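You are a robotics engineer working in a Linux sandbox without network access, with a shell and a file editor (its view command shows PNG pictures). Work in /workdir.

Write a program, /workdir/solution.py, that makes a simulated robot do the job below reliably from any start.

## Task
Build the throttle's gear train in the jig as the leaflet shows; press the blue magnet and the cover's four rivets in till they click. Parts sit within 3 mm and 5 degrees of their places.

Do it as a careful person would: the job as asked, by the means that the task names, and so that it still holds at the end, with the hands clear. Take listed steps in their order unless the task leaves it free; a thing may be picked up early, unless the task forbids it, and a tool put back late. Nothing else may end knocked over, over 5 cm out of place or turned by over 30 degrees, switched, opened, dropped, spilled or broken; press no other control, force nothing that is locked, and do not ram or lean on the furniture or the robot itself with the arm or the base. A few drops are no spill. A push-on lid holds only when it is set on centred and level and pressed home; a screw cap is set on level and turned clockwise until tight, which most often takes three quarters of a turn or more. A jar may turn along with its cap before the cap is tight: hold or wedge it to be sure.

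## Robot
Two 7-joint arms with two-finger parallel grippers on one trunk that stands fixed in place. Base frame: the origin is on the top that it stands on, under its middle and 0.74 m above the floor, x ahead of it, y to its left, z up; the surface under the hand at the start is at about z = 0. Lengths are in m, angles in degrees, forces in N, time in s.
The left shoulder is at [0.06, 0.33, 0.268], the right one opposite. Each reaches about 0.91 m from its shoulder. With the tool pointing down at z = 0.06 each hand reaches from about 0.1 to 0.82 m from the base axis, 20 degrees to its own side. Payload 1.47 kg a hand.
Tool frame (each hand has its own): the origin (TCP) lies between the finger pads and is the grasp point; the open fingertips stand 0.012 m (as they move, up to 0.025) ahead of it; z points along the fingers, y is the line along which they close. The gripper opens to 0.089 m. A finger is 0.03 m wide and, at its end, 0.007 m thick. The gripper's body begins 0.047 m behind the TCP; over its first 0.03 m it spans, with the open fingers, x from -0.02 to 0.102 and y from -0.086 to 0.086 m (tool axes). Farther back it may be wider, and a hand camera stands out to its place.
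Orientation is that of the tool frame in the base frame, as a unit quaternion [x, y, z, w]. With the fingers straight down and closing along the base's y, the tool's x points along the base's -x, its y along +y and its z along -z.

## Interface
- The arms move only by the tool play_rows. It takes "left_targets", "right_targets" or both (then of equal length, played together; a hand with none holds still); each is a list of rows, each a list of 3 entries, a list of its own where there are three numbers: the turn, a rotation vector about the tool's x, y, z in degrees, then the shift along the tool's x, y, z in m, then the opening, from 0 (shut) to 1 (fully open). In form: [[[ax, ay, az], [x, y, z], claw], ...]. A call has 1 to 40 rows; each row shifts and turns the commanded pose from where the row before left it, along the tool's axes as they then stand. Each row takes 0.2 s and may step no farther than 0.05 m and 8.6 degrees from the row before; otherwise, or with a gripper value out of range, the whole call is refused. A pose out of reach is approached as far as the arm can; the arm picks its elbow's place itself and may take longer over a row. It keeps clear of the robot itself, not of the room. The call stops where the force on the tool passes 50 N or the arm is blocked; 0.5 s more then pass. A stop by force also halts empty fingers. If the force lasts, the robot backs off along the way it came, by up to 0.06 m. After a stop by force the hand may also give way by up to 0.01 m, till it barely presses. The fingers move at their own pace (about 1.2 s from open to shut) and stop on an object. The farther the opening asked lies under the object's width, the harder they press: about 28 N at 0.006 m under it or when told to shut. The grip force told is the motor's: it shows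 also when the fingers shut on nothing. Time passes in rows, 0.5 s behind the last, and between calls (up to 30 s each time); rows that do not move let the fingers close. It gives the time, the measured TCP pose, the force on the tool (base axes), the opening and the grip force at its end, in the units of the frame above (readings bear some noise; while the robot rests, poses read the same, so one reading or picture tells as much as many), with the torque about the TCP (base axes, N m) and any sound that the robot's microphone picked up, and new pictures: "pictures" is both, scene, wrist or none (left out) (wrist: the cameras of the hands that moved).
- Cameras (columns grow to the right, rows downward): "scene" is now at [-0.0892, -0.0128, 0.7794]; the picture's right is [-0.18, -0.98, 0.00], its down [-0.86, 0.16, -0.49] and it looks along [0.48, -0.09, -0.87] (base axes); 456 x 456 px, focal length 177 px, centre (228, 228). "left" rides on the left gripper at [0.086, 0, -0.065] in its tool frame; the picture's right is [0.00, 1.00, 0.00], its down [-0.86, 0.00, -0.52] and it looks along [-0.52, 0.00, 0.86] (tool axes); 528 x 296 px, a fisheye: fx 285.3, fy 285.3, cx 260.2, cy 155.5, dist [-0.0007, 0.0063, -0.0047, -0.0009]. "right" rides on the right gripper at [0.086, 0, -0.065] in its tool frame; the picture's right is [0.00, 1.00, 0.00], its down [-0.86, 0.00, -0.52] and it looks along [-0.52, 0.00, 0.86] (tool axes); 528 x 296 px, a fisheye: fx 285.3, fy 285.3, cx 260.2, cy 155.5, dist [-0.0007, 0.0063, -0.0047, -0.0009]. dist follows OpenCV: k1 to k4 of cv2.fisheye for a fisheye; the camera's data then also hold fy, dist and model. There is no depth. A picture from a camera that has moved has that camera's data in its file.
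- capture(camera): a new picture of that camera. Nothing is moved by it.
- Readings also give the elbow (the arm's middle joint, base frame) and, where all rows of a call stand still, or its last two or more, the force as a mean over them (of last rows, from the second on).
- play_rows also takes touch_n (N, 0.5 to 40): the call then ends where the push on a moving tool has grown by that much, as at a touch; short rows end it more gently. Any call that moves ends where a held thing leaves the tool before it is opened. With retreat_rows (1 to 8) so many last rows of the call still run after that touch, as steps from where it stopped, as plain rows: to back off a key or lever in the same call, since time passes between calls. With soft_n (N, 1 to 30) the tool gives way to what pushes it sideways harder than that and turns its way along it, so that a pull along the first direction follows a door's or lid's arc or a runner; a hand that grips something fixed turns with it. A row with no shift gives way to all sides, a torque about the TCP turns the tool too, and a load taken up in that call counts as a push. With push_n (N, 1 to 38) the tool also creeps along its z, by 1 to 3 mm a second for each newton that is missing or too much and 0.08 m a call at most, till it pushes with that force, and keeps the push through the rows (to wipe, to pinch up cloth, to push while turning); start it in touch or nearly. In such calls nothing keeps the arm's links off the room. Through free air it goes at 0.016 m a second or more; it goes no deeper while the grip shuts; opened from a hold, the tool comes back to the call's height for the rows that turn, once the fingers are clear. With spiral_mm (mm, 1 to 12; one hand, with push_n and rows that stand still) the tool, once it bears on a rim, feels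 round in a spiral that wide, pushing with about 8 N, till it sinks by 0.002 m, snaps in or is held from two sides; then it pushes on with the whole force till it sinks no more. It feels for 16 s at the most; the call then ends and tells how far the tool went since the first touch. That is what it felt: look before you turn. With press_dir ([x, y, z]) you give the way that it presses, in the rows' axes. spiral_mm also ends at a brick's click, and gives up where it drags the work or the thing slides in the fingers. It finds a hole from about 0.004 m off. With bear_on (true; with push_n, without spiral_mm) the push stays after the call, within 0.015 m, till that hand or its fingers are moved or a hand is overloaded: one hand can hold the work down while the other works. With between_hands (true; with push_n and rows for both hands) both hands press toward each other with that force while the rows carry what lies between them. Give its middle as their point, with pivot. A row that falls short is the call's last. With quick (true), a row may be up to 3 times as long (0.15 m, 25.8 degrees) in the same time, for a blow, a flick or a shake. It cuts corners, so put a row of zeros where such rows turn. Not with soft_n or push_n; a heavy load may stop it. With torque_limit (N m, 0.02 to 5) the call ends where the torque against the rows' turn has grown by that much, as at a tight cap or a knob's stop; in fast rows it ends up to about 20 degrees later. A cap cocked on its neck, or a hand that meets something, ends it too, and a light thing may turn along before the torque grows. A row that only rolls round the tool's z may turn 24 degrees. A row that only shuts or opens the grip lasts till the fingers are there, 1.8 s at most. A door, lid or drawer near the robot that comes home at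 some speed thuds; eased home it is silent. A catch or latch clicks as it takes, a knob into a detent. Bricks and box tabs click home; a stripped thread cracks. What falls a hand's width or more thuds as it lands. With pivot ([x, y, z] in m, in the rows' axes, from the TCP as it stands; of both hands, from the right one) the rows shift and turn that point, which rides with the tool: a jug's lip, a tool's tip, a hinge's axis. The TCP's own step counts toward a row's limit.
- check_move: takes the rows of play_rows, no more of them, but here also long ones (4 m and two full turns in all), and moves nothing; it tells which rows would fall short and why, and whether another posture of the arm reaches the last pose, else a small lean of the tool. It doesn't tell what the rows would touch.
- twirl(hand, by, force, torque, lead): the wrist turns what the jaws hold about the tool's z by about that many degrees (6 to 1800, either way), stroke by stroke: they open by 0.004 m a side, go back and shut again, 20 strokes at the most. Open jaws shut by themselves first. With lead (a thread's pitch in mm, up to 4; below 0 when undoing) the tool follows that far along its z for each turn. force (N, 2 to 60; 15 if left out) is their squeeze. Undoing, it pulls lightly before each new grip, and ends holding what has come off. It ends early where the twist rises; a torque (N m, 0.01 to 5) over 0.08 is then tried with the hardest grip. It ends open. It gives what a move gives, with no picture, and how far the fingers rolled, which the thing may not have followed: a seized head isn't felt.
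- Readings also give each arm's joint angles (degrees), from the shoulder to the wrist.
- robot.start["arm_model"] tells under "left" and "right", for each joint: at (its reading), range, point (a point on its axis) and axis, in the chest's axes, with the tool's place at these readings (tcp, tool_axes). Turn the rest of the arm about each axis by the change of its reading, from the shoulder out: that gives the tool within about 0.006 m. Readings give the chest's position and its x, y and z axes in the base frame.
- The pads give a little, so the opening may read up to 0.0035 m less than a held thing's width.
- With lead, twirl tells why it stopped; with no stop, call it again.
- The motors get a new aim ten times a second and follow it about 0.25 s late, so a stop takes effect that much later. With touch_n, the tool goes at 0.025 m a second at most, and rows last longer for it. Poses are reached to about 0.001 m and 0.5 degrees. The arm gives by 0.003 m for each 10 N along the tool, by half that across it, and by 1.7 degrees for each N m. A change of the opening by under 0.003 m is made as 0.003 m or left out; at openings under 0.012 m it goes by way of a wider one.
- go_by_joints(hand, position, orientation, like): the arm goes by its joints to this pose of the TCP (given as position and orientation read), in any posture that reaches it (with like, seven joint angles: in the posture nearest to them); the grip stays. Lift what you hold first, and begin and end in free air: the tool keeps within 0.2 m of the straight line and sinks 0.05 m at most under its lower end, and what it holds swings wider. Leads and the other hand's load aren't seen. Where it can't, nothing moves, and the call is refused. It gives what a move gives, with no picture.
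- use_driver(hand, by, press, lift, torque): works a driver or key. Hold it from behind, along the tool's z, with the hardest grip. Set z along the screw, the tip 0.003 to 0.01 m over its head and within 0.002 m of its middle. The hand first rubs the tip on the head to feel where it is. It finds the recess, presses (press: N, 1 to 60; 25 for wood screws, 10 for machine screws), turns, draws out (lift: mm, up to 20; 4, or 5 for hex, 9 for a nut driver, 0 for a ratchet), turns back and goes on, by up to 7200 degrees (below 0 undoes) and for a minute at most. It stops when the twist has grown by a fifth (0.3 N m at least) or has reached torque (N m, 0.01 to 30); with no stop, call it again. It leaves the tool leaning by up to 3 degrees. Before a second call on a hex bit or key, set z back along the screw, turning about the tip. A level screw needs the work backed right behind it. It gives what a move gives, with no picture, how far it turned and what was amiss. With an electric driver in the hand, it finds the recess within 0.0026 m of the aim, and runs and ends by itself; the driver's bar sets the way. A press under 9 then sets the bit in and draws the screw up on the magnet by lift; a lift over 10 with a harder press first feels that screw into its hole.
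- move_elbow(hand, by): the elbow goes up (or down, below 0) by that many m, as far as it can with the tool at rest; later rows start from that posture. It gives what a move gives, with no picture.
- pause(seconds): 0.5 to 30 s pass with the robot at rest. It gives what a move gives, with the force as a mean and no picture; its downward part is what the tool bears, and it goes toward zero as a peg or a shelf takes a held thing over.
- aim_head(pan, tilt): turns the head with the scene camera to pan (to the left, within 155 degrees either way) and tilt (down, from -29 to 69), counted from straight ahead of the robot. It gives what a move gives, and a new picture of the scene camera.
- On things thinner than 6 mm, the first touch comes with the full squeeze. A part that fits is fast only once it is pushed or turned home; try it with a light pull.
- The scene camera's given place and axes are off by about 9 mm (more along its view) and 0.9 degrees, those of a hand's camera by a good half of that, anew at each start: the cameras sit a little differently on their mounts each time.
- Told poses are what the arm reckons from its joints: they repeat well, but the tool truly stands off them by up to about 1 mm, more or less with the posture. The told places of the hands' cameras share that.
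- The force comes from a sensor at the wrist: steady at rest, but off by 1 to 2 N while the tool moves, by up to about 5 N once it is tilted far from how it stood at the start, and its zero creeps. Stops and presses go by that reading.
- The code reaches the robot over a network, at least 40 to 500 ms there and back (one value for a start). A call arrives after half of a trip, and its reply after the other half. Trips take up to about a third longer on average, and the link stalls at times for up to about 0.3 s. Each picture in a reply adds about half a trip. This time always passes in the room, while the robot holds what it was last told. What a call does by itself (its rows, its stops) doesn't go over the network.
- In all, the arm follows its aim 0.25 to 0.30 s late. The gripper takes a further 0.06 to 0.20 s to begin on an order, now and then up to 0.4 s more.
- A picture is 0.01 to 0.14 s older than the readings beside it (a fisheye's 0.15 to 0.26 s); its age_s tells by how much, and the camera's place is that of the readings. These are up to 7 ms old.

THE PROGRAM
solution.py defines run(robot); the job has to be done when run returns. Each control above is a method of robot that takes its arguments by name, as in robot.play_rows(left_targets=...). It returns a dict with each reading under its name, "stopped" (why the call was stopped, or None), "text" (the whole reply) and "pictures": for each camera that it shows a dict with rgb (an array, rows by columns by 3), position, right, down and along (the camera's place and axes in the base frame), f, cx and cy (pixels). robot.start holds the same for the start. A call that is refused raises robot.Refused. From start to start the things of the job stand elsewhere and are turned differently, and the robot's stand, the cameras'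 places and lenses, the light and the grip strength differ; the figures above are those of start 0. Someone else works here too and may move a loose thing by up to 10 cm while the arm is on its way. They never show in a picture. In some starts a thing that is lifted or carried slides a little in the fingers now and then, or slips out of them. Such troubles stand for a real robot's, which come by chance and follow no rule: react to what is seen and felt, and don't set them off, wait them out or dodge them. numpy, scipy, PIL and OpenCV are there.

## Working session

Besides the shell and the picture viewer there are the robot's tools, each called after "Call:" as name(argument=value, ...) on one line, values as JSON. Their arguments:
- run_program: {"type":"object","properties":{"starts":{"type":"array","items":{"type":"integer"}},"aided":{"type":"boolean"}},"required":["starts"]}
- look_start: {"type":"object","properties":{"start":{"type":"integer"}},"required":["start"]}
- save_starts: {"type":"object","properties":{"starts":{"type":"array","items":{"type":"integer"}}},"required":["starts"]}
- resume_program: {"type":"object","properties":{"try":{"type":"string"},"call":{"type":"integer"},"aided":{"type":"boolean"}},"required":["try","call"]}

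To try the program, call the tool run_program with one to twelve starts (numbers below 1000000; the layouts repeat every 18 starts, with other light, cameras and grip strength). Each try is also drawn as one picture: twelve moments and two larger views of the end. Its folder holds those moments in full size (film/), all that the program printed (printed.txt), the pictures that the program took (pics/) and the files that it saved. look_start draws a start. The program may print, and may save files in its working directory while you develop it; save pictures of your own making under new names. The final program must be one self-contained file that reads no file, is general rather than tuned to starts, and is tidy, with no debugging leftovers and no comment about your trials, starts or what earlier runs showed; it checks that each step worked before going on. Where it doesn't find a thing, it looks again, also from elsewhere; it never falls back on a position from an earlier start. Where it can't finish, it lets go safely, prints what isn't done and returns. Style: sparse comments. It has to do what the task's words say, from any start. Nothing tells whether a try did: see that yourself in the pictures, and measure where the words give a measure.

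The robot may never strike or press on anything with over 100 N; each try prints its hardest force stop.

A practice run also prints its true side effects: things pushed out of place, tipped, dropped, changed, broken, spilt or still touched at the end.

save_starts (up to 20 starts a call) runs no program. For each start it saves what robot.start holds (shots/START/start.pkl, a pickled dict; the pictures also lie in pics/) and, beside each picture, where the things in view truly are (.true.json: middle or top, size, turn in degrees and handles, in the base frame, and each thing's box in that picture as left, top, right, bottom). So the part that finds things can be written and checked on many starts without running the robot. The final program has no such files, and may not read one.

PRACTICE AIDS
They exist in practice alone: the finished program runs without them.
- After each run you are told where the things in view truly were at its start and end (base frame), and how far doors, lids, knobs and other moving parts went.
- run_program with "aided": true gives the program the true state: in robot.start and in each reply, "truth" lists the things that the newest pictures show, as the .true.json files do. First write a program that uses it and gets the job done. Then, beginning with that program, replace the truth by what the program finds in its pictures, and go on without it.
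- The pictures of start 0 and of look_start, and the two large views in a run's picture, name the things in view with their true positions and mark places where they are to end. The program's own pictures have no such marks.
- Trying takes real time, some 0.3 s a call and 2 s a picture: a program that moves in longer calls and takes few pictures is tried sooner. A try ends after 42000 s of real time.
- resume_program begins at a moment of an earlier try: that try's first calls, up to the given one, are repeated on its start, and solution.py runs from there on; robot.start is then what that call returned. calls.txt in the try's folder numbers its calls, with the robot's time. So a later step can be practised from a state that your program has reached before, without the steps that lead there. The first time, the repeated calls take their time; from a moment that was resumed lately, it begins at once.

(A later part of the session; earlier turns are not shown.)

```bash
cd /workdir && sed -n 345,420p src/a_core.py && cat src/c_jig.py
```

```text
        flange = p - 0.25 * R[:, :, 2]
        bend = wrist + axes[:, 4] * (((elbow - wrist) * axes[:, 4]).sum(1, keepdims=True) * 0.65)
        runs = [(shoulder, elbow, 5, 0.075), (elbow, bend, 3, 0.07), (bend, wrist, 5, 0.052), (wrist, flange, 3, 0.05)]
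        centres = [a + f * (b - a) for a, b, n, _ in runs for f in np.linspace(0, 1, n + 1)[1:]]
        centres += [wrist + s * 0.035 * axes[:, 5] for s in (-1, 1)]
        return np.stack(centres, 1), np.array([r for _, _, n, r in runs for _ in range(n)] + [0.05, 0.05])


class Arm:
    def __init__(self, robot, hand, readings):
        self.robot, self.hand, self.readings = robot, hand, readings
        self.chain = Chain(robot.start, hand)
        self.mount, self.offset = np.zeros(6), np.zeros(3)
        self.aim = self.pose
        self.opening = self.width
        self.held = self.parking = self.jig = None
        self.clicks, self.trail = 0, []

    def read(self, name):
        return np.array(self.readings[f'{self.hand}_{name}'], float)

    @property
    def pose(self):
        return Pose(self.read('position') + self.offset, Rot.from_quat(self.read('orientation')).as_matrix())

    @property
    def joints(self):
        return self.read('joint angles')

    @property
    def width(self):
        return float(self.read('gripper_width'))

    @property
    def force(self):
        return self.read('contact_force')

    def call(self, control, **arguments):
        reply = getattr(self.robot, control)(**arguments)
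        self.readings.update(reply)
        self.clicks += any('snap' in line or 'click' in line for line in reply['text'].split('\n') if 'heard' in line)
        return reply

    def play(self, rows, **options):
        return self.call('play_rows', **{f'{self.hand}_targets': rows}, **options)

    def row(self, rotation=(0, 0, 0), shift=(0, 0, 0)):
        return [[float(v) for v in rotation], [float(v) for v in shift], min(1.0, self.opening / FULL_OPEN)]

    def line(self, goal, step=0.03, **options):
        """Moves the tool straight to the goal."""
        start = self.aim
        rotation = Rot.from_matrix(start.R.T @ goal.R).as_rotvec()
        n = int(np.clip(np.ceil(max(norm(goal.p - start.p) / step, np.degrees(norm(rotation)) / 7)), 1, 40))
        rows = [self.row(np.degrees(rotation) / n,
                         (goal.p - start.p) / n @ start.R @ Rot.from_rotvec(rotation * i / n).as_matrix())
                for i in range(n)]
        reply = self.play(rows, **options)
        self.aim = self.pose if reply['stopped'] else goal
        return reply

    def settle(self, goal, within=0.6 * MM, tries=3):
        """Moves in free air till the measured pose is the goal."""
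        if norm(goal.p - self.aim.p) > 2 * MM or goal.angle_to(self.aim) > 1:
            if self.line(goal)['stopped']:
                raise Trouble('the hand met something')
        for _ in range(tries):
            miss, askew = goal.p - self.pose.p, self.pose.angle_to(goal) > 0.6
            if norm(miss * [1, 1, 0.5]) < within and not askew:
                break
            R = goal.R @ self.pose.R.T @ self.aim.R if askew else self.aim.R
            if self.line(Pose(self.aim.p + miss * (1 if norm(miss) > 1.2 * MM else 0.7), R))['stopped']:
                raise Trouble('the hand met something')
        if norm(goal.p - self.pose.p) > 2.5 * MM:
            raise Trouble('a pose is out of reach')
        if norm(self.aim.p - self.pose.p) > 1.5 * MM or self.aim.angle_to(self.pose) > 1:
# ---------------------------------------------------------------- finding the jig

def patch(prisms, z, step, without=(), grow=0.0):
    """Points at height z (mm) over the prisms' footprint."""
    def under(solids):
        level = [(Pose(frame.p * [1, 1, 0], frame.R), size) for frame, size in solids]
        return distance(level, points, reach=0.1)

    points = plane_grid(Pose(), 0.16, 0.16, step * MM).reshape(-1, 3)
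    keep = under(prisms) < grow * MM
    if without:
        keep &= under(without) > 0
    return points[keep] + UP * z * MM


def match(terms, around, half, step, yaws, rises=(0.0,)):
    """Slides and turns a pattern over the bench; a term is ([(view, image)], level points, weight)."""
    reach = int(max(np.linalg.norm(points[:, :2], axis=1).max() for _, points, _ in terms) / step) + 2
    n = np.ceil(np.broadcast_to(half, 2) / step).astype(int)
    best = (-np.inf, None)
    for rise in rises:
        levels = [plane_grid(around.moved(UP * (points[0, 2] + rise)), *(n + reach) * step, step) for _, points, _ in terms]
        maps = [sum(view.sample(image, level) for view, image in term[0]) for term, level in zip(terms, levels)]
        for yaw in yaws:
            score = 0
            for image, (_, points, weight) in zip(maps, terms):
                cells = np.rint((points @ turn(UP, yaw).T)[:, :2] / step).astype(int) + reach
                kernel = np.zeros((2 * reach + 1,) * 2, np.float32)
                np.add.at(kernel, tuple(cells.T), weight / len(points))
                score = score + cv2.matchTemplate(image, kernel, cv2.TM_CCORR)
            at = np.array(np.unravel_index(score.argmax(), score.shape))
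            if score.max() > best[0]:
                best = (float(score.max()), around @ flat(*(at - n) * step, yaw, rise))
    return best


def bench_maps(view, around):
    """How much each pixel looks like the blue mat, and how much lighter than the mat it is."""
    points = plane_grid(around, 0.25, 0.4, 0.01)
    seen = view.inside(view.project(points))
    r, _, b = view.rgb.astype(np.float32).transpose(2, 0, 1)
    blueness = (b - r) / (b + r + 10)
    blue, light = (view.sample(image, points)[seen] for image in (blueness, view.light))
    mat = blue >= np.percentile(blue, 50)
    return (np.clip(blueness / np.median(blue[mat]) * 2.5 - 0.7, 0, 1).astype(np.float32),
            np.clip((view.light - np.median(light[mat])) / 0.4, -1, 1).astype(np.float32))


def find_jig(view, around, half, step, yaws):
    """The jig's rough pose: a light housing with a dark pocket over a dark plate on the mat."""
    blue, light = bench_maps(view, around)
    eye = around.inv() @ view.eye
    pocket = [prism(0, MOTOR_Y, 0, 1, r=13)]
    housing = patch(egg(0, 1, 34, 25), FLOOR + 3, step / MM, [prism(0, MOTOR_Y, 0, 1, r=17)])
    plate = patch([prism(0, 28, 0, 1, 62, 82)], 11.5, step / MM)
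    mat = patch([prism(0, 28, 0, 1, 82, 102)], 0, step / MM, [prism(0, 28, 0, 1, 68, 88)])
    plate, mat = (points[~hidden(JIG, eye, points)] for points in (plate, mat))
    terms = [(blue, mat, 1), (blue, housing, -0.5), (blue, plate, -0.5), (light, housing, 0.6),
             (light, plate, -0.3), (light, patch(pocket, FLOOR, step / MM), -0.3)]
    return match([([(view, image)], points, weight) for image, points, weight in terms], around, half, step, yaws)


def find_holes(view, jig):
    """The jig's pose that lays the pattern of its small holes over the picture."""
    terms = []
    for z in (POST_TOP, BOSS_TOP):
        centres = [mm(x, y, z) for x, y, top, _ in JIG_HOLES if top == z]
        for radii, weight in (((0.7, 2), -1), ((4.2, 5.2), 1)):
            points = np.vstack([ring(c, r * MM, 12)[0] for c in centres for r in radii])
            terms.append(([(view, view.light)], points, weight * len(centres) / 5))
    return match(terms, jig, 0.022, 0.7 * MM, np.arange(-3, 3.1, 1), np.arange(-15, 16, 5) * MM)


def hole_edges(view, jig, holes, reach, in_sight=None):
    """Rim points of the dark holes in the jig's frame, with their places and normals in the picture."""
    rings = [ring(mm(x, y, z), r * MM, 24 if r < 8 else 48) for x, y, z, r in holes]
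    points, outward = (np.vstack(v) for v in zip(*rings))
    uv, normal = view.normals(jig @ points, np.cross(UP, outward) @ jig.R.T, outward @ jig.R.T)
    uv, strength = view.edges(view.grey, uv, normal, reach)
    keep = strength > 0.06 * ndi.map_coordinates(view.grey, (uv + 2 * normal).T[::-1], order=1) + 2
    if in_sight:
        keep &= in_sight(jig @ (points + UP * MM))
    return points[keep], uv[keep], normal[keep]


def calibrate(views, guesses, mount, jig):
    """Fits the camera's mount and the jig's pose to pictures of the jig's holes."""
    def unpack(x):
        return jig @ flat(x[0], x[1], np.degrees(x[2])), [x[3:9] + e for e in x[9:].reshape(-1, 6)]

    def residuals(x):
        pose, errors = unpack(x)
        out = [((view.project(pose @ points, e) - uv) * normal).sum(1) * 0.6
               for view, e, (points, uv, normal) in zip(views, errors, seen)]
        return np.concatenate(out + [x[3:6] / 0.02, x[6:9] / 0.03, x[9:] / 0.0005])

    x = np.r_[np.zeros(3), mount, np.zeros(6 * len(views))]
    for reach in (2.5, 1.5):
        seen = [hole_edges(view, guess, JIG_HOLES, reach) for view, guess in zip(views, guesses)]
        fit = least_squares(residuals, x, loss='soft_l1', f_scale=0.3, x_scale=1e-3, max_nfev=40)
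        x = fit.x
        pose, errors = unpack(x)
        mount[:] = x[3:9]
        guesses = [view.pose() @ view.pose(e).inv() @ pose for view, e in zip(views, errors)]
    return pose, guesses, float(np.median(np.abs(fit.fun))) / 0.6


def locate_station(cell):
    """Finds the jig with the head camera, which tells where the arms may go."""
    picture = cell.readings['pictures'].get('scene')
    for pan, tilt in ((0, 62), (-20, 58), (20, 58), (0, 50), (0, 68), (None, None)):
        if picture is not None:
            view = View(picture, np.zeros(6))
            _, rough = find_jig(view, flat(0.35, 0), (0.27, 0.45), 0.005, range(-80, 81, 6))
            score, jig = find_jig(view, rough, 0.03, 0.003, range(-12, 13, 2))
            if score > 1.45:
                cell.jig, cell.unseen = jig, placed(jig, UNSEEN)
                cell.fixtures = {'jig': placed(jig, JIG), 'sign': placed(jig, SIGN_FRAME)}
                return
        if pan is None:
            raise Trouble('the jig was not found')
        for arm in cell.arms.values():
            aside = arm.chain.shoulder + [0.27, 0, 0.1]
            arm.line(Pose(aside, arm.pose.R))
        picture = cell.arms['left'].call('aim_head', pan=pan, tilt=tilt)['pictures']['scene']


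def feel_level(cell, arm):
    """Touches one of the jig's posts; gives how much higher the fingertips stand than the arm tells."""
    tools = [Pose(cell.jig @ mm(x, y, POST_TOP + 4) + UP * tip_reach(0), tool_axes(yaw))
             for x, y in POSTS for yaw in range(0, 360, 30)]
    found = stations(cell, None, tools, np.zeros(len(tools)), 0.0, [0.0], 0.04, [arm])
    if not found:
        return 0.0
    tool = found[0].tool
    arm.grip(0)
    cell.travel(arm, found[0].posture)
    arm.settle(tool.moved(UP * 0.01))
    touched = arm.line(tool.moved(-UP * 0.011), 0.0015, touch_n=4)['stopped']
    rise = (tool.p - arm.pose.p)[2] - 4 * MM
    arm.line(tool.moved(UP * HOVER), 0.01)
    arm.grip(FULL_OPEN)
    note('level', arm.hand, round(rise / MM, 1), bool(touched))
    return rise if touched and abs(rise) < 5 * MM else 0.0


def calibrate_hand(cell, arm):
    """Looks at the jig from above, with the wrist turned four ways, and from both sides."""
    view = cell.look_at(cell.jig @ mm(0, 31, 90), 0.26, arms=[arm])
    _, jig = find_jig(view, cell.jig, 0.05, 0.002, range(-10, 11, 2))
    score, guess = find_holes(view, jig)
    if score < 0.35:
        raise Trouble("the jig's holes were not found")
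    views, guesses = [view], [guess]
    jig, guesses, _ = calibrate(views, guesses, arm.mount, jig)
    plans = cell.ranked(arm, [Pose(jig @ mm(0, 31, 170), tool_axes(yaw)) for yaw in range(0, 360, 45)], np.zeros(8))
    if not plans:
        raise Trouble('the jig is out of reach')
    stops = [np.r_[plans[0][2][:6], last] for last in np.array([135, 45, -45, -135]) * np.copysign(1, arm.joints[6])]
    aside = [arm.chain.pose(stops[2]) @ Pose(mm(0, y, -20)) for y in (-120, 120)]
    q, strain = arm.chain.solve(aside, stops[2:3] * 2, 16)
    for q in stops + list(q[np.isfinite(strain)]):
        try:
            cell.travel(arm, q)
        except Trouble:
            continue
        view = cell.look(arm)
        score, guess = find_holes(view, jig)
        if score > 0.35:
            views.append(view)
            guesses.append(guess)
    jig, guesses, miss = calibrate(views, guesses, arm.mount, jig)
    if len(views) < 4 or miss > 0.6:
        raise Trouble('the hand camera could not be calibrated')
    cell.jig, cell.fixtures['jig'] = jig, placed(jig, JIG)
    shift = UP * feel_level(cell, arm)
    arm.correct(shift)
    for view in views:
        view.told, view.tool = view.told.moved(shift), view.tool.moved(shift)
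    cell.jig = arm.jig = calibrate(views, [guess.moved(shift) for guess in guesses], arm.mount, jig)[0]
```

```bash
cd /workdir && cat src/d_parts.py src/e_vision.py
```

```text
# ---------------------------------------------------------------- the loose parts

# Round parts from the foot up, as they stand when fitted: (z0, z1, radius, colour) in mm.
PROFILES = {
    'motor': [(0, 2, 14.5, 'grey'), (2, 7, 14.5, 'black'), (7, 50, 14.5, 'grey'), (50, 64, 5.5, 'brass')],
    'axle': [(0, 46, 3, 'grey')],
    'spring': [(0, 12, 15.3, 'brass')],
    'gear': [(0, 7.5, 28, 'orange'), (7.5, 16, 9.7, 'orange')],
    'magnet': [(0, 13, 9.8, 'blue')],
    'idler': [(0, 12, 6.9, 'ivory'), (12, 18.3, 20, 'ivory'), (18.3, 27, 7.2, 'ivory')],
    'rivet': [(0, 16, 2.9, 'red'), (16, 26, 7, 'red')],
}
BORES = {'spring': (12.9, 12.9), 'gear': (4, 4), 'magnet': (4, 6.5), 'idler': (3.4, 3.4)}
# Tilts at which a round part can lie on the bench, the usual one first.
RESTS = {'motor': (0, 90, 180), 'axle': (90, 0), 'spring': (0, 90), 'gear': (0, 180, 155), 'magnet': (0, 180, 90),
         'idler': (0, 42, 180, 147), 'rivet': (90, 76, 110, 180)}
PLAIN = ('white', 'ivory', 'grey', 'black')
EAR_TOP, COVER_TOP, PLUG_TOP, PLUG_Y = 25.5, 47, 69, 26
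COVER = (egg(0, COVER_TOP, 36, 27) + [prism(0, PLUG_Y, COVER_TOP, PLUG_TOP, 9.5, 17)]
         + [prism(0, y, 22, EAR_TOP, abs(x), 0, 8.2) for x, y in POSTS[:2]])
HOLDER = [prism(40, 312.6, 0, 20, 25, 50), prism(40, 312.6, 0, 3, 25, 67)] + [prism(40, y, 3, 6, r=4) for y in (254, 371)]
RACK = [prism(-80, -202, 0, 20, 20, 78), prism(-80, -202, 0, 3, 20, 94)] + [prism(-80, y, 3, 6, r=4) for y in (-115, -289)]
AXLE_STAND, HOLDER_TOP = mm(41, 347.5, 6), 20
# Where each part goes, and the height of its foot as it first meets the jig, as it is let go and when it is home.
SEATS = {'motor': ([(0, MOTOR_Y)], FLOOR, 44, 42), 'axle': ([(0, AXLE_Y)], BOSS_TOP, 72, 72),
         'spring': ([(0, 0)], SHAFT_TOP, 78, 78), 'gear': ([(0, 0)], SHAFT_TOP, 90, 90),
         'magnet': ([(0, 0)], SHAFT_TOP, 107, 106), 'idler': ([(0, AXLE_Y)], 118, 86, 86),
         'cover': ([(0, 0)], 119, 78, 78), 'rivet': (POSTS, 103.5, 97.5, 89)}
SNAPS = ('magnet', 'rivet')
# Where something stands out of a fitted part's middle: the opening that clears it and the height of the face to feel.
FACES = {'spring': (25.5, 12), 'gear': (26, 6.3), 'idler': (21, 18), 'cover': (46, COVER_TOP)}
LEAFLET_SLOPE = Pose(mm(-94, 0, 0), turn([0, 1, 0], 29.3))
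LEAFLET = placed(LEAFLET_SLOPE, [prism(38, y, 0, 303, 40, 43) for y in range(-172, 173, 86)])
BENCH = (-400, 430, -620, 690)


def circle(x, y, z, r, n=20):
    return ring(mm(x, y, z), r * MM / np.cos(np.pi / n) ** 0.6, n)[0]


def oblong(x, y, z, hx, hy):
    return mm(*[(x + i * hx, y + j * hy, z) for i in (-1, 1) for j in (-1, 1)])


class Part:
    """A part of round profile; its frame lies in the middle of its foot."""

    pose = grasp = last_seen = None
    fitted = racked = dropped = sought = False
    failures = decoys = ()
    relaid = 0

    def __init__(self, name):
        self.name, self.profile = name, PROFILES[name]
        self.height = self.profile[-1][1]
        self.middle = mm(0, 0, self.height / 2)
        self.colours = list(dict.fromkeys(section[3] for section in reversed(self.profile)))
        self.shape = [prism(0, 0, z0, z1, r=r) for z0, z1, r, _ in self.profile]
        self.rims = [(circle(0, 0, z0, r), circle(0, 0, z1, r)) for z0, z1, r, _ in self.profile]

    @property
    def missing(self):
        return self.pose is None and self.grasp is None

    def lose(self, near):
        self.pose = self.grasp = None
        self.fitted = self.racked = self.sought = False
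        self.last_seen = near

    def prisms(self):
        return placed(self.pose, self.shape)

    def outline(self):
        return np.vstack([rim for pair in self.rims for rim in pair])

    def lowest(self, pose):
        sine = np.hypot(*pose.axis[:2])
        return pose.p[2] + MM * min(z * pose.axis[2] - r * sine for z0, z1, r, _ in self.profile for z in (z0, z1))

    def rests(self):
        poses = [Pose(R=turn(UP, yaw) @ turn([0, 1, 0], tilt)) for tilt in RESTS[self.name]
                 for yaw in (range(0, 360, 24) if tilt % 180 else [0])]
        return [pose.moved(-UP * self.lowest(pose)) for pose in poses]

    def usual(self, pose):
        return abs(angle(pose.axis, UP) - RESTS[self.name][0]) < 3

    def faces(self, eye, up):
        """Convex patches (points, colour, amount) as seen from the eye, the hindmost first."""
        level, out = eye[2] / MM, []
        outward, sight = unit(self.rims[0][0] * [1, 1, 0]), unit(eye - self.middle)
        lit = (outward @ sight > 0) & ((2 * (outward @ sight)[:, None] * outward - sight) @ up > -0.25)
        for (z0, z1, _, colour), rims in sorted(zip(self.profile, self.rims),
                                                key=lambda s: -abs(level - (s[0][0] + s[0][1]) / 2)):
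            out.append((np.vstack(rims), colour, {'grey': 0.35, 'ivory': 0.75}.get(colour, 1)))
            if colour in PLAIN and lit.sum() > 1:
                out.append((np.vstack([rim[lit] for rim in rims]), colour, 1))
            if not z0 < level < z1:
                out.append((rims[int(level > z0)], colour, 1))
        if self.name in BORES and not 0 < level < self.height:
            ends = [circle(0, 0, z, r) for z, r in zip((0, self.height), BORES[self.name])]
            out.append((np.vstack(ends), 'through', 0) if self.name == 'spring' else (ends[int(level > 0)], None, 0))
        return out


class Cover(Part):
    """Its frame lies over the shaft, level with its lower edge."""

    def __init__(self):
        self.name, self.profile, self.colours = 'cover', None, ['black', 'white']
        self.height, self.middle, self.shape = PLUG_TOP, mm(0, PLUG_Y, 30), COVER
        self.rims = [np.vstack([circle(0, y, z, r, 32) for z in (0, COVER_TOP) for y, r in ((0, 36), (MOTOR_Y, 27))]),
                     np.vstack([oblong(0, PLUG_Y, z, 9.5, 17) for z in (COVER_TOP, PLUG_TOP)])]
        self.ears = [np.vstack([circle(f * x, y, z, 8.2, 14) for f in (0.6, 1) for z in (22, EAR_TOP)]) for x, y in POSTS]

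    def outline(self):
        return np.vstack([self.rims[0][::2], self.rims[1]] + [ear[28::2] for ear in self.ears])

    def lowest(self, pose):
        return (pose @ self.outline())[:, 2].min()

    def rests(self):
        return [flat(0, 0, yaw) for yaw in range(0, 360, 15)]

    def usual(self, pose):
        return True

    def faces(self, eye, up):
        holes = [np.vstack([circle(x, y, z, 3.6, 12) for z in (22, EAR_TOP)]) for x, y in POSTS]
        return ([(ear, 'black', 1) for ear in self.ears] + [(hole, 'through', 0) for hole in holes]
                + [(self.rims[0], 'black', 1), (oblong(0, -13.9, COVER_TOP, 9.5, 14.4), 'white', 0.85),
                   (self.rims[1], 'black', 1)])


# ---------------------------------------------------------------- seeing the parts

def ramp(x, middle, span):
    return np.clip(0.5 + (x - middle) / span, 0, 1).astype(np.float32)


def shades(view):
    """For each colour of the job, how much each pixel shows it; the mat sets the white balance."""
    if view.shades is None:
        r, g, b = view.rgb.astype(np.float32).transpose(2, 0, 1)
        mat = (b > 1.3 * r) & (g > 1.1 * r) & (b > g) & (b < 1.7 * g) & (g > 25)
        gain = [48, 76, 96] / np.median(view.rgb[mat], 0) if mat.mean() > 0.03 else 1
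        colour = cv2.GaussianBlur((view.rgb * gain).astype(np.float32), (0, 0), 0.6)
        r, g, b = colour.transpose(2, 0, 1)
        warmth = (r - b) / (r + b + 20)
        core = cv2.GaussianBlur(colour * np.maximum(r - b, 0.1)[..., None] ** 2, (0, 0), 1.3)
        hue = (core[..., 1] - core[..., 2]) / np.maximum(core[..., 0] - core[..., 2], 1e-6)
        neutral = ramp(warmth, -0.15, 0.16) * (1 - ramp(warmth, 0.15, 0.15))
        view.shades = {
            'red': ramp(warmth, 0.25, 0.4) * (hue < 0.13),
            'orange': ramp(warmth, 0.3, 0.4) * ramp(r, 60, 40) * (hue >= 0.13) * (hue < 0.54),
            'brass': ramp((r + g - 2 * b) / (r + g + 2 * b + 60), 0.11, 0.12) * ramp(b, 115, -30) * (hue >= 0.54),
            'blue': ramp((b - 1.2 * g - 0.3 * r) / (b + 25), 0.1, 0.22),
            'white': ramp(np.minimum(r, b), 105, 70) * neutral,
            'ivory': ramp(warmth, -0.1, 0.14) * ramp(warmth, 0.17, -0.1) * ramp(g, 40, 24),
            'grey': neutral * ramp(g, 40, 24),
            'black': ramp(75 - b - 1.5 * np.abs(b - r), 5, 36),
            'mat': 1 - ramp(warmth, -0.13, 0.14),
        }
    return view.shades


def fill(image, uv, value, scale=1):
    corners = np.rint(((np.clip(uv, -3000, 3000) + 0.5) * scale - 0.5) * 16).astype(np.int32)
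    cv2.fillConvexPoly(image, cv2.convexHull(corners), value, cv2.LINE_8, 4)


def silhouette(view, prisms, grow=0.0):
    """The pixels that the prisms cover."""
    mask = np.zeros(view.grey.shape, np.uint8)
    around = np.round(ring((0, 0, 0), 1, 16)[1], 9)
    for frame, size in prisms:
        rim = np.sign(around) * size[:3] + around * (size[3] + grow)
        points = frame @ np.vstack([rim + UP * f * (size[2] + grow) for f in np.linspace(-1, 1, 5)])
        ahead = unit(points - view.eye) @ view.told.axis > 0.05
        if ahead.sum() > 2:
            fill(mask, view.project(points[ahead]), 1)
    return mask > 0


def finger_mask(view):
    near = silhouette(view, placed(view.tool, finger_prisms(view.width)), 3 * MM)
    dark = cv2.dilate((shades(view)['black'] > 0.5).astype(np.uint8), np.ones((3, 3))) > 0
    return near & dark


class Sighting:
    """The piece of a picture around a part, to be compared with drawings of that part."""

    def __init__(self, view, part, pose, solids, margin=8 * MM):
        self.view, self.part = view, part
        outline = pose @ part.outline()
        uv = view.project(outline)
        self.pixel = norm(outline.mean(0) - view.eye) / view.focal[0]
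        self.low = np.clip(uv.min(0) - margin / self.pixel - 3, 0, view.size - 4).astype(int)
        high = np.clip(uv.max(0) + margin / self.pixel + 4, self.low + 4, view.size).astype(int)
        box = np.s_[self.low[1]:high[1], self.low[0]:high[0]]
        self.seen = np.dstack([shades(view)[colour][box] for colour in part.colours])
        probes = 0.85 * outline + 0.15 * outline.mean(0)
        middle = unit(outline.mean(0) - view.eye)
        solids = [(frame, size) for frame, size in solids
                  if norm(np.cross(frame.p - view.eye, middle)) < norm(size[:3]) + size[3] + 0.12]
        front = [solid for solid in solids if hidden([solid], view.eye, probes[::3]).any()]
        covered = silhouette(view, front, MM)[box]
        if part.lowest(pose) > 8 * MM and covered.any():
            near = outline[~hidden(placed(pose, part.shape), view.eye, outline)]
            pixels = np.argwhere(covered)[:, ::-1] + self.low
            depth = np.linalg.norm(near - view.eye, axis=1)[cKDTree(view.project(near)).query(pixels)[1]]
            covered[covered] = hidden(front, view.eye, view.eye + view.rays(pixels) * (depth[:, None] - 2 * MM))
        weight = 1.0 - (covered | finger_mask(view)[box])
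        behind = silhouette(view, solids, 1.5 * MM)[box]
        self.weight = np.dstack([weight * (1 - 0.8 * behind * (colour in PLAIN)) for colour in part.colours])
        self.weight = self.weight.astype(np.float32)
        self.scale = 4 if weight.size < 6000 else 3 if weight.size < 20000 else 2
        self.share = float(view.inside(uv).mean() * self.mean(self.weight[..., :1], self.draw(pose).max(2, keepdims=True)))

    @staticmethod
    def mean(values, weights):
        return (values * weights).sum() / (weights.sum() + 1e-6)

    def draw(self, pose):
        h, w, n = self.seen.shape
        image = np.zeros((h * self.scale, w * self.scale, n), np.uint8)
        faces = self.part.faces(pose.inv() @ self.view.eye, pose.R[2])
        uv = self.view.project(pose @ np.vstack([face[0] for face in faces])) - self.low
        for (_, colour, amount), corners in zip(faces, np.split(uv, np.cumsum([len(face[0]) for face in faces]))):
            if colour == 'through':
                ends = [cv2.convexHull(end.astype(np.float32)) for end in np.split(corners, 2)]
                area, corners = cv2.intersectConvexConvex(*ends)
                if area <= 0:
                    continue
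            fill(image, corners.reshape(-1, 2), [255 * amount * (c == colour) for c in self.part.colours], self.scale)
        return cv2.resize(image, (w, h), interpolation=cv2.INTER_AREA).reshape(h, w, n) / np.float32(255)

    def residual(self, pose, blur):
        stride = max(1, int(blur * 1.3))
        return cv2.GaussianBlur((self.draw(pose) - self.seen) * self.weight, (0, 0), blur)[::stride, ::stride].ravel()

    def likeness(self, pose):
        """Overlap and total of drawing and picture near the part."""
        drawn = cv2.GaussianBlur(self.draw(pose), (0, 0), 0.8).reshape(self.seen.shape)
        near = cv2.dilate((drawn.max(2) > 0.1).astype(np.uint8), np.ones((3, 3)), iterations=int(3 * MM / self.pixel) + 1)
        w = self.weight ** 2 * near[..., None]
        return np.array([2 * (w * drawn * self.seen).sum(), (w * (drawn ** 2 + self.seen ** 2)).sum() + 4])

    def slide(self, pose, reach):
        """The pose shifted along the bench to where it matches best, and that match."""
        drawn, w = self.draw(pose), self.weight ** 2
        k = int(reach / self.pixel) + 1

        def correlate(a, b):
            return cv2.matchTemplate(cv2.copyMakeBorder(a, k, k, k, k, cv2.BORDER_CONSTANT), b, cv2.TM_CCORR)

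        score = 2 * correlate(w * self.seen, drawn) - correlate(w, drawn ** 2)
        row, column = np.unravel_index(score.argmax(), score.shape)
        middle = pose @ self.part.middle
        shift = self.view.on_level(self.view.project(middle) + [column - k, row - k], middle[2]) - middle
        return float(score.max()), pose.moved(shift)


def likeness(sightings, pose):
    overlap, total = sum(s.likeness(pose) for s in sightings)
    return overlap / total


def fit(sightings, vary, spreads, blurs=(2.0, 0.9)):
    """The best pose of the family vary(x), where x is in mm or degrees and expected within spreads."""
    x, prior = np.zeros(len(spreads)), 1 / np.array(spreads, float)
    for blur in blurs:
        def residual(x):
            pose = vary(x)
            return np.concatenate([s.residual(pose, blur) for s in sightings] + [x * prior])

        r = residual(x)
        for _ in range(7):
            J = np.stack([(residual(x + d) - residual(x - d)) / 0.8 for d in 0.4 * np.eye(len(x))], 1)
            step = np.linalg.solve(J.T @ J, -J.T @ r)
            trials = [(residual(x + f * step), x + f * step) for f in (2.2, 1, 0.4)]
            better, moved = min(trials, key=lambda trial: trial[0] @ trial[0])
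            if better @ better >= r @ r:
                break
            r, x, change = better, moved, np.abs(moved - x).max()
            if change < 0.05 * blur:
                break
    return vary(x)


def nudged(part, pose, x, y, yaw=0.0, tilt=0.0, lift=0.0):
    """The pose shifted, turned and tipped about the part's middle, at the same height over the bench."""
    across = np.cross(UP, pose.axis) if abs(pose.axis[2]) < 0.999 else pose.R[:, 1]
    new = pose.turned(turn(UP, yaw) @ turn(across, tilt), pose @ part.middle)
    return new.moved(mm(x, y, lift) + UP * (part.lowest(pose) - part.lowest(new)))


def shifted(part, pose, x):
    return pose.turned(Rot.from_rotvec(x[3:], degrees=True).as_matrix(), pose @ part.middle).moved(x[:3] * MM)


def locate(part, views, spot, solids, reach=0.012, floor=0.0):
    """Fits the part to the pictures near a spot; gives the likeness and the pose."""
    guesses = [pose.moved((spot - pose @ part.middle) * [1, 1, 0] + UP * floor) for pose in part.rests()]
    sightings = [Sighting(view, part, guesses[0], solids, reach + 0.5 * norm(part.middle)) for view in views]
    first = max(sightings, key=lambda s: s.share / s.pixel)
    if first.share < 0.1:
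        return 0.0, guesses[0]
    eyes = [view.eye - spot for view, s in zip(views, sightings) if s.share > 0.3]
    stereo = any(angle(a, b) > 18 for a in eyes for b in eyes)
    starts = []
    for _, pose in sorted((first.slide(pose, reach) for pose in guesses), key=lambda pair: -pair[0]):
        alike = [p for p in starts if abs(p.axis[2] - pose.axis[2]) < 0.01]
        if len(alike) < 2 and all(p.angle_to(pose) > 60 for p in alike):
            starts.append(pose)
    rests = [fit(sightings, lambda x: nudged(part, pose, *x), [30, 30, 60], (2.0,)) for pose in starts]
    rests.sort(key=lambda pose: (1 - likeness(sightings, pose)) * (0.75 if part.usual(pose) else 1))
    sightings = [Sighting(view, part, rests[0], solids) for view in views]
    best = fit(sightings, lambda x: nudged(part, rests[0], *x), [30, 30, 60], (0.9,))
    score = likeness(sightings, best)
    if score > 0.4 and stereo:
        bar = (1 - score) * (0.65 if part.usual(best) and not floor else 1)
        for pose in rests[:1 if score > 0.96 or not part.profile else 5]:
            free = fit(sightings, lambda x: shifted(part, pose, x), [30] * 6)
            odd = part.lowest(free) > 2.5 * MM or angle(free.axis, best.axis) > 7
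            if odd and part.lowest(free) > -2 * MM and 1 - likeness(sightings, free) < bar:
                best, score = free, likeness(sightings, free)
                bar = 1 - score
    return score, best
```

```bash
cd /workdir && cat src/f_survey.py src/g_grips.py
```

```text
# ---------------------------------------------------------------- finding the parts

SURVEY = [(-130, 290), (90, 330), (100, 60), (-140, -20), (70, -270), (-130, -280)]
WIDER = [(-20, 450), (-20, -450), (-250, 130), (-250, -130), (150, -100), (-20, 170), (-20, -130),
         (220, 400), (220, -400), (-250, 450), (-250, -450)]
# The colour that gives a part away, the height of that patch and its area, in mm.
SIGNS = {'motor': ('brass', 58, 110), 'axle': ('grey', 3, 200), 'spring': ('brass', 6, 350),
         'gear': ('orange', 8, 2400), 'magnet': ('blue', 7, 250), 'idler': ('white', 16, 1200),
         'cover': ('black', 35, 7500), 'rivet': ('red', 7, 240)}


def find_leaflet(cell):
    """The leaflet's stand, by its lower edge and its corners against the mat."""
    maps = [(view, (1 - 2 * shades(view)['mat']) * ~finger_mask(view) * ~silhouette(view, cell.fixtures['jig']))
            for view in cell.views]
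    terms = []
    for length in (0.012, 0.06, 0.13):
        for ys, weight in ((np.arange(-200, 201, 10), 1), ([-205, -195, 195, 205], 0.5), ([-230, -220, 220, 230], -0.5)):
            terms.append((maps, LEAFLET_SLOPE @ np.array([[0, y * MM, length] for y in ys]), weight))
    terms.append((maps, mm(*[(x, y, 0) for x in (-100, -108) for y in range(-200, 201, 10)]), -1.5))
    score, pose = match(terms, cell.jig @ flat(0.28, 0), (0.12, 0.25), 0.005, range(-24, 25, 2))
    if score < 4:
        raise Trouble('the leaflet was not found')
    return pose


def on_bench(cell, point):
    x, y, _ = (cell.jig.inv() @ point) / MM
    return BENCH[0] < x < BENCH[1] and BENCH[2] < y < BENCH[3] and point[0] > -0.03


def patches(cell, view, part):
    """Where the part's colour shows and no known thing accounts for it."""
    colour, height, area = SIGNS[part.name]
    mask = shades(view)[colour] > (0.3 if colour == 'brass' else 0.5)
    kin = [p for other in cell.parts if other.pose is not None and other is not part
           and (colour in other.colours or colour in PLAIN) for p in other.prisms()]
    if colour in PLAIN:
        kin += MAST + cell.bases() + cell.fixtures['jig'] + cell.fixtures['racks'] + cell.fixtures['leaflet']
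    mask &= ~silhouette(view, kin, 3 * MM) & ~finger_mask(view)
    joined = cv2.dilate(mask.astype(np.uint8), np.ones((3, 3)), iterations=2 * (colour == 'brass'))
    n, labels, stats, centres = cv2.connectedComponentsWithStats(joined)
    sizes, out = np.bincount(labels[mask], minlength=n), []
    supports = cell.supports()
    for size, uv in zip(sizes[1:], centres[1:]):
        if size <= 5:
            continue
        ray = view.on_level(uv, np.arange(130, -1, -2)[:, None] * MM)
        floors = [0.0] + list(ray[distance(supports, ray) < 0, 2][:1])
        for floor in floors:
            point = view.on_level(uv, floor + height * MM)
            ratio = size * (norm(point - view.eye) / view.focal[0] / MM) ** 2 / area
            if 0.15 < ratio < 3 and angle(view.eye - point, UP) < 58 and on_bench(cell, point):
                if not hidden(cell.fixtures['leaflet'], view.eye, point[None])[0]:
                    out.append((point, min(ratio, 1 / ratio)))
    return out


def best_views(cell, views, spot, part, count=3):
    """The nearest pictures that show the spot well."""
    around, ranked = ring(spot, 0.01, 6)[0], []
    for view in views:
        if view.inside(view.project(spot), 12):
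            seen = cell.sight(view, around, view.width, [part]).mean()
            if seen > 0.3:
                ranked.append((norm(view.eye - spot) * (2 - seen) * (1 + angle(view.eye - spot, UP) / 90), view))
    return [view for _, view in sorted(ranked, key=lambda pair: pair[0])[:count]]


def search(cell, part, views):
    """Looks for the part in pictures already taken."""
    groups = []
    for view in views:
        for point, weight in patches(cell, view, part):
            group = next((g for g in groups if norm(g[0] - point) < 0.015 + 0.3 * norm(part.middle)), None)
            if group is None:
                groups.append([point, weight])
            else:
                group[:] = (group[0] * group[1] + point * weight) / (group[1] + weight), group[1] + weight
    found = []
    for spot, _ in sorted(groups, key=lambda g: -g[1])[:5]:
        good = best_views(cell, views, spot, part)
        if good:
            floor = max(0.0, round(spot[2] - SIGNS[part.name][1] * MM, 3))
            score, pose = locate(part, good, spot, cell.solids([part]), 0.012 + 0.6 * norm(part.middle), floor)
            found.append((score - 0.25 * sum(norm(pose @ part.middle - p) < 0.02 for p in part.decoys), pose))
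            if found[-1][0] > 0.85:
                break
    score, pose = max(found, key=lambda pair: pair[0], default=(0, None))
    if score > 0.55:
        part.pose = pose


def review(cell, view):
    """Follows a loose part that has been shoved, and forgets the place of one that is gone."""
    for part in cell.parts:
        if part.pose is None or part.fitted or part.racked:
            continue
        middle, reach = part.pose @ part.middle, np.abs(part.outline()[:, 0]).max()
        if norm(middle - view.eye) < 0.45 and angle(view.eye - middle, UP) < 55:
            sighting = Sighting(view, part, part.pose, cell.solids([part]), reach + 3 * MM)
            if sighting.share > 0.6 and view.inside(view.project(middle), 20):
                pose = sighting.slide(part.pose, reach)[1]
                score = likeness([sighting], pose)
                if score < 0.35:
                    print(f'the {part.name} is no longer where it was')
                    part.lose(middle)
                elif score > 0.7 and norm(pose.p - part.pose.p) > 8 * MM:
                    note('shoved', part.name, round(score, 2), np.round((pose.p - part.pose.p) / MM), versus(cell, part, pose))
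                    part.pose = pose


def seek(cell, spots, wanted):
    """Looks at one spot after the other till the wanted parts are found."""
    for spot in spots:
        if not any(part.missing for part in wanted):
            break
        try:
            review(cell, cell.look_at(spot, 0.38, (0, 15, 30), avoid=[view.eye for view in cell.views]))
        except Trouble:
            continue
        for part in cell.parts:
            if part.missing:
                search(cell, part, cell.views)
    for part in wanted:
        part.sought = True


def find_lost(cell, needed):
    """Looks once for each part that has gone missing, and again for the one that is needed now."""
    needed.sought = False
    for part in cell.parts:
        if part.missing and not part.sought:
            near = [part.last_seen * [1, 1, 0] + mm(x, y, 0) for x, y in ((0, 0), (0, 0), (-90, 0), (90, 0))
                    if part.last_seen is not None]
            cell.views = []
            seek(cell, near + [cell.jig @ mm(x, y, 0) for x, y in SURVEY + WIDER], [part])
    if needed.missing:
        needed.decoys = ()
        raise Trouble(f'the {needed.name} is nowhere to be seen')


def survey(cell):
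    cell.fixtures['racks'] = placed(cell.jig, HOLDER + RACK)
    cell.parts = [Cover()] + [Part(name) for name in ['gear', 'idler', 'magnet', 'spring', 'motor', 'axle'] + 4 * ['rivet']]
    axle = cell.part('axle')
    axle.pose, axle.racked = cell.jig @ Pose(AXLE_STAND), True
    for x, y in SURVEY:
        try:
            cell.look_at(cell.jig @ mm(x, y, 0), 0.41, (0, 15))
        except Trouble as trouble:
            print('survey:', trouble)
    cell.fixtures['leaflet'] = placed(find_leaflet(cell), LEAFLET)
    for part in cell.parts:
        if part.pose is None:
            search(cell, part, cell.views)
    seek(cell, [cell.jig @ mm(x, y, 0) for x, y in WIDER + SURVEY], cell.parts)
    cell.unseen = []
# ---------------------------------------------------------------- choosing a grip

# Sections of a part's profile that the fingers may hold, with a cost for each.
HOLDS = {'motor': {2: 0}, 'axle': {0: 0}, 'spring': {0: 0}, 'gear': {1: 0, 0: 6}, 'magnet': {0: 0},
         'idler': {2: 0, 1: 6, 0: 6}, 'rivet': {1: 0, 0: 6}}
# Tilts at which a part may be put down to be taken anew, the best first.
LAYS = {'motor': (0, 90), 'axle': (90, 0), 'spring': (0,), 'gear': (0, 25, 45), 'magnet': (0, 90),
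        'idler': (0, 42, 60, 75), 'rivet': (90,), 'cover': (0,)}
SPINS = range(0, 360, 15)
HOVER = 0.045


class Grip:
    """The tool's pose in the part's frame, and the turns about the part's axis at which to try it."""

    def __init__(self, tool, width, cost, spins):
        self.tool, self.width, self.cost, self.spins = tool, width, cost, spins
        self.name = (round(width / MM), round(angle(tool.axis, -UP) / 15))


def levelled(pose):
    """The same pose of a round part, spun so that its y is level."""
    y = unit(np.cross(UP, pose.axis)) if abs(pose.axis[2]) < 0.9999 else pose.R[:, 1]
    return Pose(pose.p, np.array([np.cross(y, pose.axis), y, pose.axis]).T)


def side_grip(part, section, pitch, pose):
    """The best place for the pads on a section, clear of the part's wider sections and the bench."""
    z0, z1, radius, _ = part.profile[section]
    R, width = tool_axes(0, pitch), 2 * radius * MM
    depths = (4, 7) if radius > 5 else (1.6, 4, 7)
    z, across, depth = (v.ravel() for v in np.meshgrid(np.arange(z0 + 1, z1, 0.5), np.arange(-13, 13.1), depths))
    tips = (np.outer(z, UP) - np.outer(across, R[:, 0]) + np.outer(depth, R[:, 2]))
    line = np.outer(np.arange(z0 + 0.25, z1, 0.5), UP)
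    touch = []
    for error in np.array([-1, 1]) * (0.5 + 0.8 * abs(pose.axis[2])):
        on_pad = (line + [error, 0, 0] - tips[:, None]) @ R
        touch.append(0.5 * ((np.abs(on_pad[..., 0]) < 14.5) & (on_pad[..., 2] < -0.3) & (on_pad[..., 2] > -30)).sum(1))
    touch = np.minimum(*touch)
    edge = np.array([(x, y * radius, -back) for x in np.linspace(-15, 15, 11) for y in (-1, 1) for back in (0, 8, 20)])
    points = (tips[:, None] + edge @ R.T) * MM
    broader = [solid for solid, other in zip(part.shape, part.profile) if other[2] > radius + 1]
    room = np.minimum(distance(broader, points), (pose @ points)[..., 2]).min(1)
    want = min(z1 - z0 - 1, 9 if part.name != 'axle' else 21)
    score = np.minimum(touch, want) + 0.12 * points[..., 2].min(1) / MM - 0.02 * np.abs(across)
    score += 0.6 * np.minimum(room / MM, 2)
    score[(room < 0.9 * MM) | (touch < min(0.45 * want, 4))] = -np.inf
    best = score.argmax()
    if np.isfinite(score[best]):
        return Pose(tips[best] * MM - R[:, 2] * tip_reach(width), R), width, 4 * max(0, 1 - touch[best] / want)


def rough_grips(part, lying):
    """Grips askew across the whole of a lying part, which are good enough to move it."""
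    points, out = lying @ part.outline(), []
    for yaw in heading(lying.axis) + np.array([-130, -110, -90, -70, -50, 50, 70, 90, 110, 130]):
        ahead, closing = turn(UP, yaw).T[:2]
        across = points @ closing
        ends = np.array([points[np.abs(across - end) < 0.3 * MM].mean(0) for end in (across.min(), across.max())])
        width, middle = np.ptp(across), ends.mean(0)
        skew = angle(ends[1] - ends[0], closing)
        for pitch in range(-60, 46, 15) if skew < 27 and width < 0.075 else ():
            R = tool_axes(yaw, pitch)
            height = max(part.lowest(lying) + 1.7 * MM, middle[2] - 9 * MM) + 15 * MM * abs(R[2, 0])
            tips = middle + UP * (height - middle[2]) + np.outer(np.arange(-20, 21) * MM, ahead)
            on_pad = (ends - tips[:, None]) @ R
            margin = np.minimum(15 * MM - np.abs(on_pad[..., 0]), -on_pad[..., 2]).min(1)
            good = np.flatnonzero(margin > min(3 * MM, margin.max() - 0.1 * MM))
            for k in {good[0], good[-1]} if margin.max() > 1.4 * MM else ():
                tool = lying.inv() @ Pose(tips[k] - R[:, 2] * tip_reach(width), R)
                out.append(Grip(tool, width, 12 + (pitch / 50) ** 2 + skew / 10 - margin[k] / (3 * MM), [0]))
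    return out


def grips(part, lying):
    """The ways to hold the part when it lies like that, the best first."""
    out = []
    if not part.profile:
        for yaw, width, cost in ((0, 34, 0.7), (90, 19, 0), (180, 34, 0.7), (270, 19, 0)):
            for pitch in (0, -15, 15, -30, 30):
                R = tool_axes(yaw, pitch)
                tool = Pose(mm(0, PLUG_Y, 54 + abs(pitch) / 7) - R[:, 2] * tip_reach(width * MM), R)
                out.append(Grip(tool, width * MM, cost + abs(pitch) / 9, [0]))
        return sorted(out, key=lambda grip: grip.cost)
    upright = abs(lying.axis[2]) > 0.985
    for section, cost in HOLDS[part.name].items():
        for pitch in range(-165, 181, 15):
            for side in (0,) if upright else (0, 180):
                pose = lying @ flat(0, 0, side)
                slant = angle(pose.R @ tool_axes(0, pitch)[:, 2], -UP)
                found = side_grip(part, section, pitch, pose) if slant < 78 else None
                if found:
                    spins = SPINS if upright else [side + k for k in (0, -10, 10, -20, 20, -45, 45, -70, 70)]
                    awkward = (slant / 50) ** 2 + (min(abs(pitch), 90) / 50) ** 2 + 1.2 * (pitch != 0)
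                    out.append(Grip(*found[:2], cost + found[2] + awkward, spins))
    if abs(lying.axis[2]) < 0.45:
        out += rough_grips(part, lying)
    return sorted(out, key=lambda grip: grip.cost)


def wider(width, margin):
    return min(max(width + 2 * margin * MM, 0.013), FULL_OPEN)


class Station:
    """A tool pose with the arm, the way and the posture from which to come down to it."""

    def __init__(self, cost, index, arm, tool, way, posture, opening):
        self.cost, self.index, self.arm, self.tool = cost, index, arm, tool
        self.way, self.posture, self.opening = way, posture, opening


def stations(cell, part, tools, costs, width, openings, rise, arms, aslant=False, least=1.2 * MM):
    """For each arm the best of these tool poses that it can come down to, from above or along the fingers."""
    tries = [(k, UP) for k, tool in enumerate(tools) if tool.axis[2] < 0.05]
    tries += [(k, unit(0.2 * UP - tools[k].axis)) for k, _ in tries if aslant and tools[k].axis[2] > -0.94]
    options = []
    for n, opening in enumerate(openings):
        room = np.full(len(tries), 0.02)
        for f, size in ((0, opening), (0, width + MM), (0.3, opening), (0.6, opening), (1, opening)):
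            free = np.flatnonzero(room > least)
            if len(free):
                poses = [tools[tries[i][0]].moved(tries[i][1] * f * rise) for i in free]
                room[free] = np.minimum(room[free], cell.hand_room(poses, size, [part]))
        for (k, way), gap in zip(tries, room):
            if gap > least:
                cost = 0.6 * n + 3 * max(0, 1 - gap / (5 * MM)) ** 2 + 4 * (tools[k].axis[2] > -0.2) + 0.5 * (way is not UP)
                options.append((costs[k] + cost, k, way, opening))
        tries = [option for option, gap in zip(tries, room) if gap < 3 * MM]
    best = []
    for arm in arms if options else ():
        ranked = cell.ranked(arm, [tools[option[1]] for option in options], [option[0] for option in options])[:16]
        if ranked:
            hovers = [tools[options[i][1]].moved(options[i][2] * rise) for _, i, _ in ranked]
            high, strain = arm.chain.solve(hovers, [q for _, _, q in ranked], 16)
            room = cell.arm_room(arm, high, cell.parking(cell.other(arm)))
            total = np.where(room > 0, [cost for cost, _, _ in ranked] + 0.3 * strain, np.inf)
            if np.isfinite(total.min()):
                _, k, way, opening = options[ranked[total.argmin()][1]]
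                best.append(Station(total.min(), k, arm, tools[k], way, high[total.argmin()], opening))
    return sorted(best, key=lambda station: station.cost)


def put_stations(cell, part, tool, width, targets, rise, arms, least=1.2 * MM):
    return stations(cell, part, [pose @ tool for pose, _ in targets], [cost for _, cost in targets],
                    width, [wider(width, 2.5)], rise, arms, least=least)


class Plan:
    def __init__(self, cost, grip, source, spin, pick):
        self.cost, self.grip, self.source, self.spin, self.pick = cost, grip, source, spin, pick


def plan_move(cell, part, sources, targets, rise, most=np.inf):
    """The best arm and grip to bring the part from a source to a target; both are (pose, cost)."""
    best = None
    for grip in grips(part, sources[0][0]):
        if grip.cost > min(best.cost - 0.8 if best else np.inf, most):
            break
        options = [(pose, spin, cost) for pose, cost in sources for spin in grip.spins[:max(1, 24 // len(sources))]]
        tools = [pose @ flat(0, 0, spin) @ grip.tool for pose, spin, _ in options]
        costs = [option[2] + 8 * tool.R[2, 1] ** 2 + (tool.R[2, 0] < -0.3) * 0.4 for tool, option in zip(tools, options)]
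        picks = {pick.arm: pick for pick in stations(
            cell, part, tools, costs, grip.width, [wider(grip.width, 6), wider(grip.width, 2.5)], HOVER,
            cell.arms.values(), aslant=len(sources) == 1 and not part.racked)}
        for put in put_stations(cell, part, grip.tool, grip.width, targets, rise, picks) if picks else ():
            pick = picks[put.arm]
            cost = grip.cost + pick.cost + put.cost + 2 * part.failures.count((put.arm.hand, grip.name))
            if best is None or cost < best.cost:
                best = Plan(cost, grip, *options[pick.index][:2], pick)
    return best


def free_places(cell, part, tilt, count=7):
    """Poses at that tilt on free spots of the bench, with costs that favour room and the middle."""
    spots = plane_grid(flat(0.33, 0, 0, 0.005), 0.18, 0.45, 0.03).reshape(-1, 3)
    spots = spots[[on_bench(cell, spot) for spot in spots]]
    room = np.minimum(*[distance(cell.solids([part]) + cell.bases(), spots + UP * z, reach=0.2) for z in (0, 0.06)])
    room -= np.linalg.norm(part.outline() - part.middle, axis=1).max()
    costs = 3 * np.maximum(0, 1 - room / 0.07) ** 2 + 100 * (room < 0.012) + (spots[:, 1] / 0.3) ** 2
    costs += (np.maximum(0, 0.22 - spots[:, 0]) / 0.08) ** 2
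    out = []
    for _ in range(count):
        k = costs.argmin()
        for yaw in range(0, 360, 30):
            pose = levelled(Pose(R=turn(UP, yaw) @ turn([0, 1, 0], tilt)))
            out.append((pose.moved((spots[k] - pose @ part.middle) * [1, 1, 0] - UP * part.lowest(pose)), costs[k]))
        costs = costs + 100 * (np.linalg.norm(spots - spots[k], axis=1) < 0.07)
    return [(pose, cost) for pose, cost in out if cost < 100]
```

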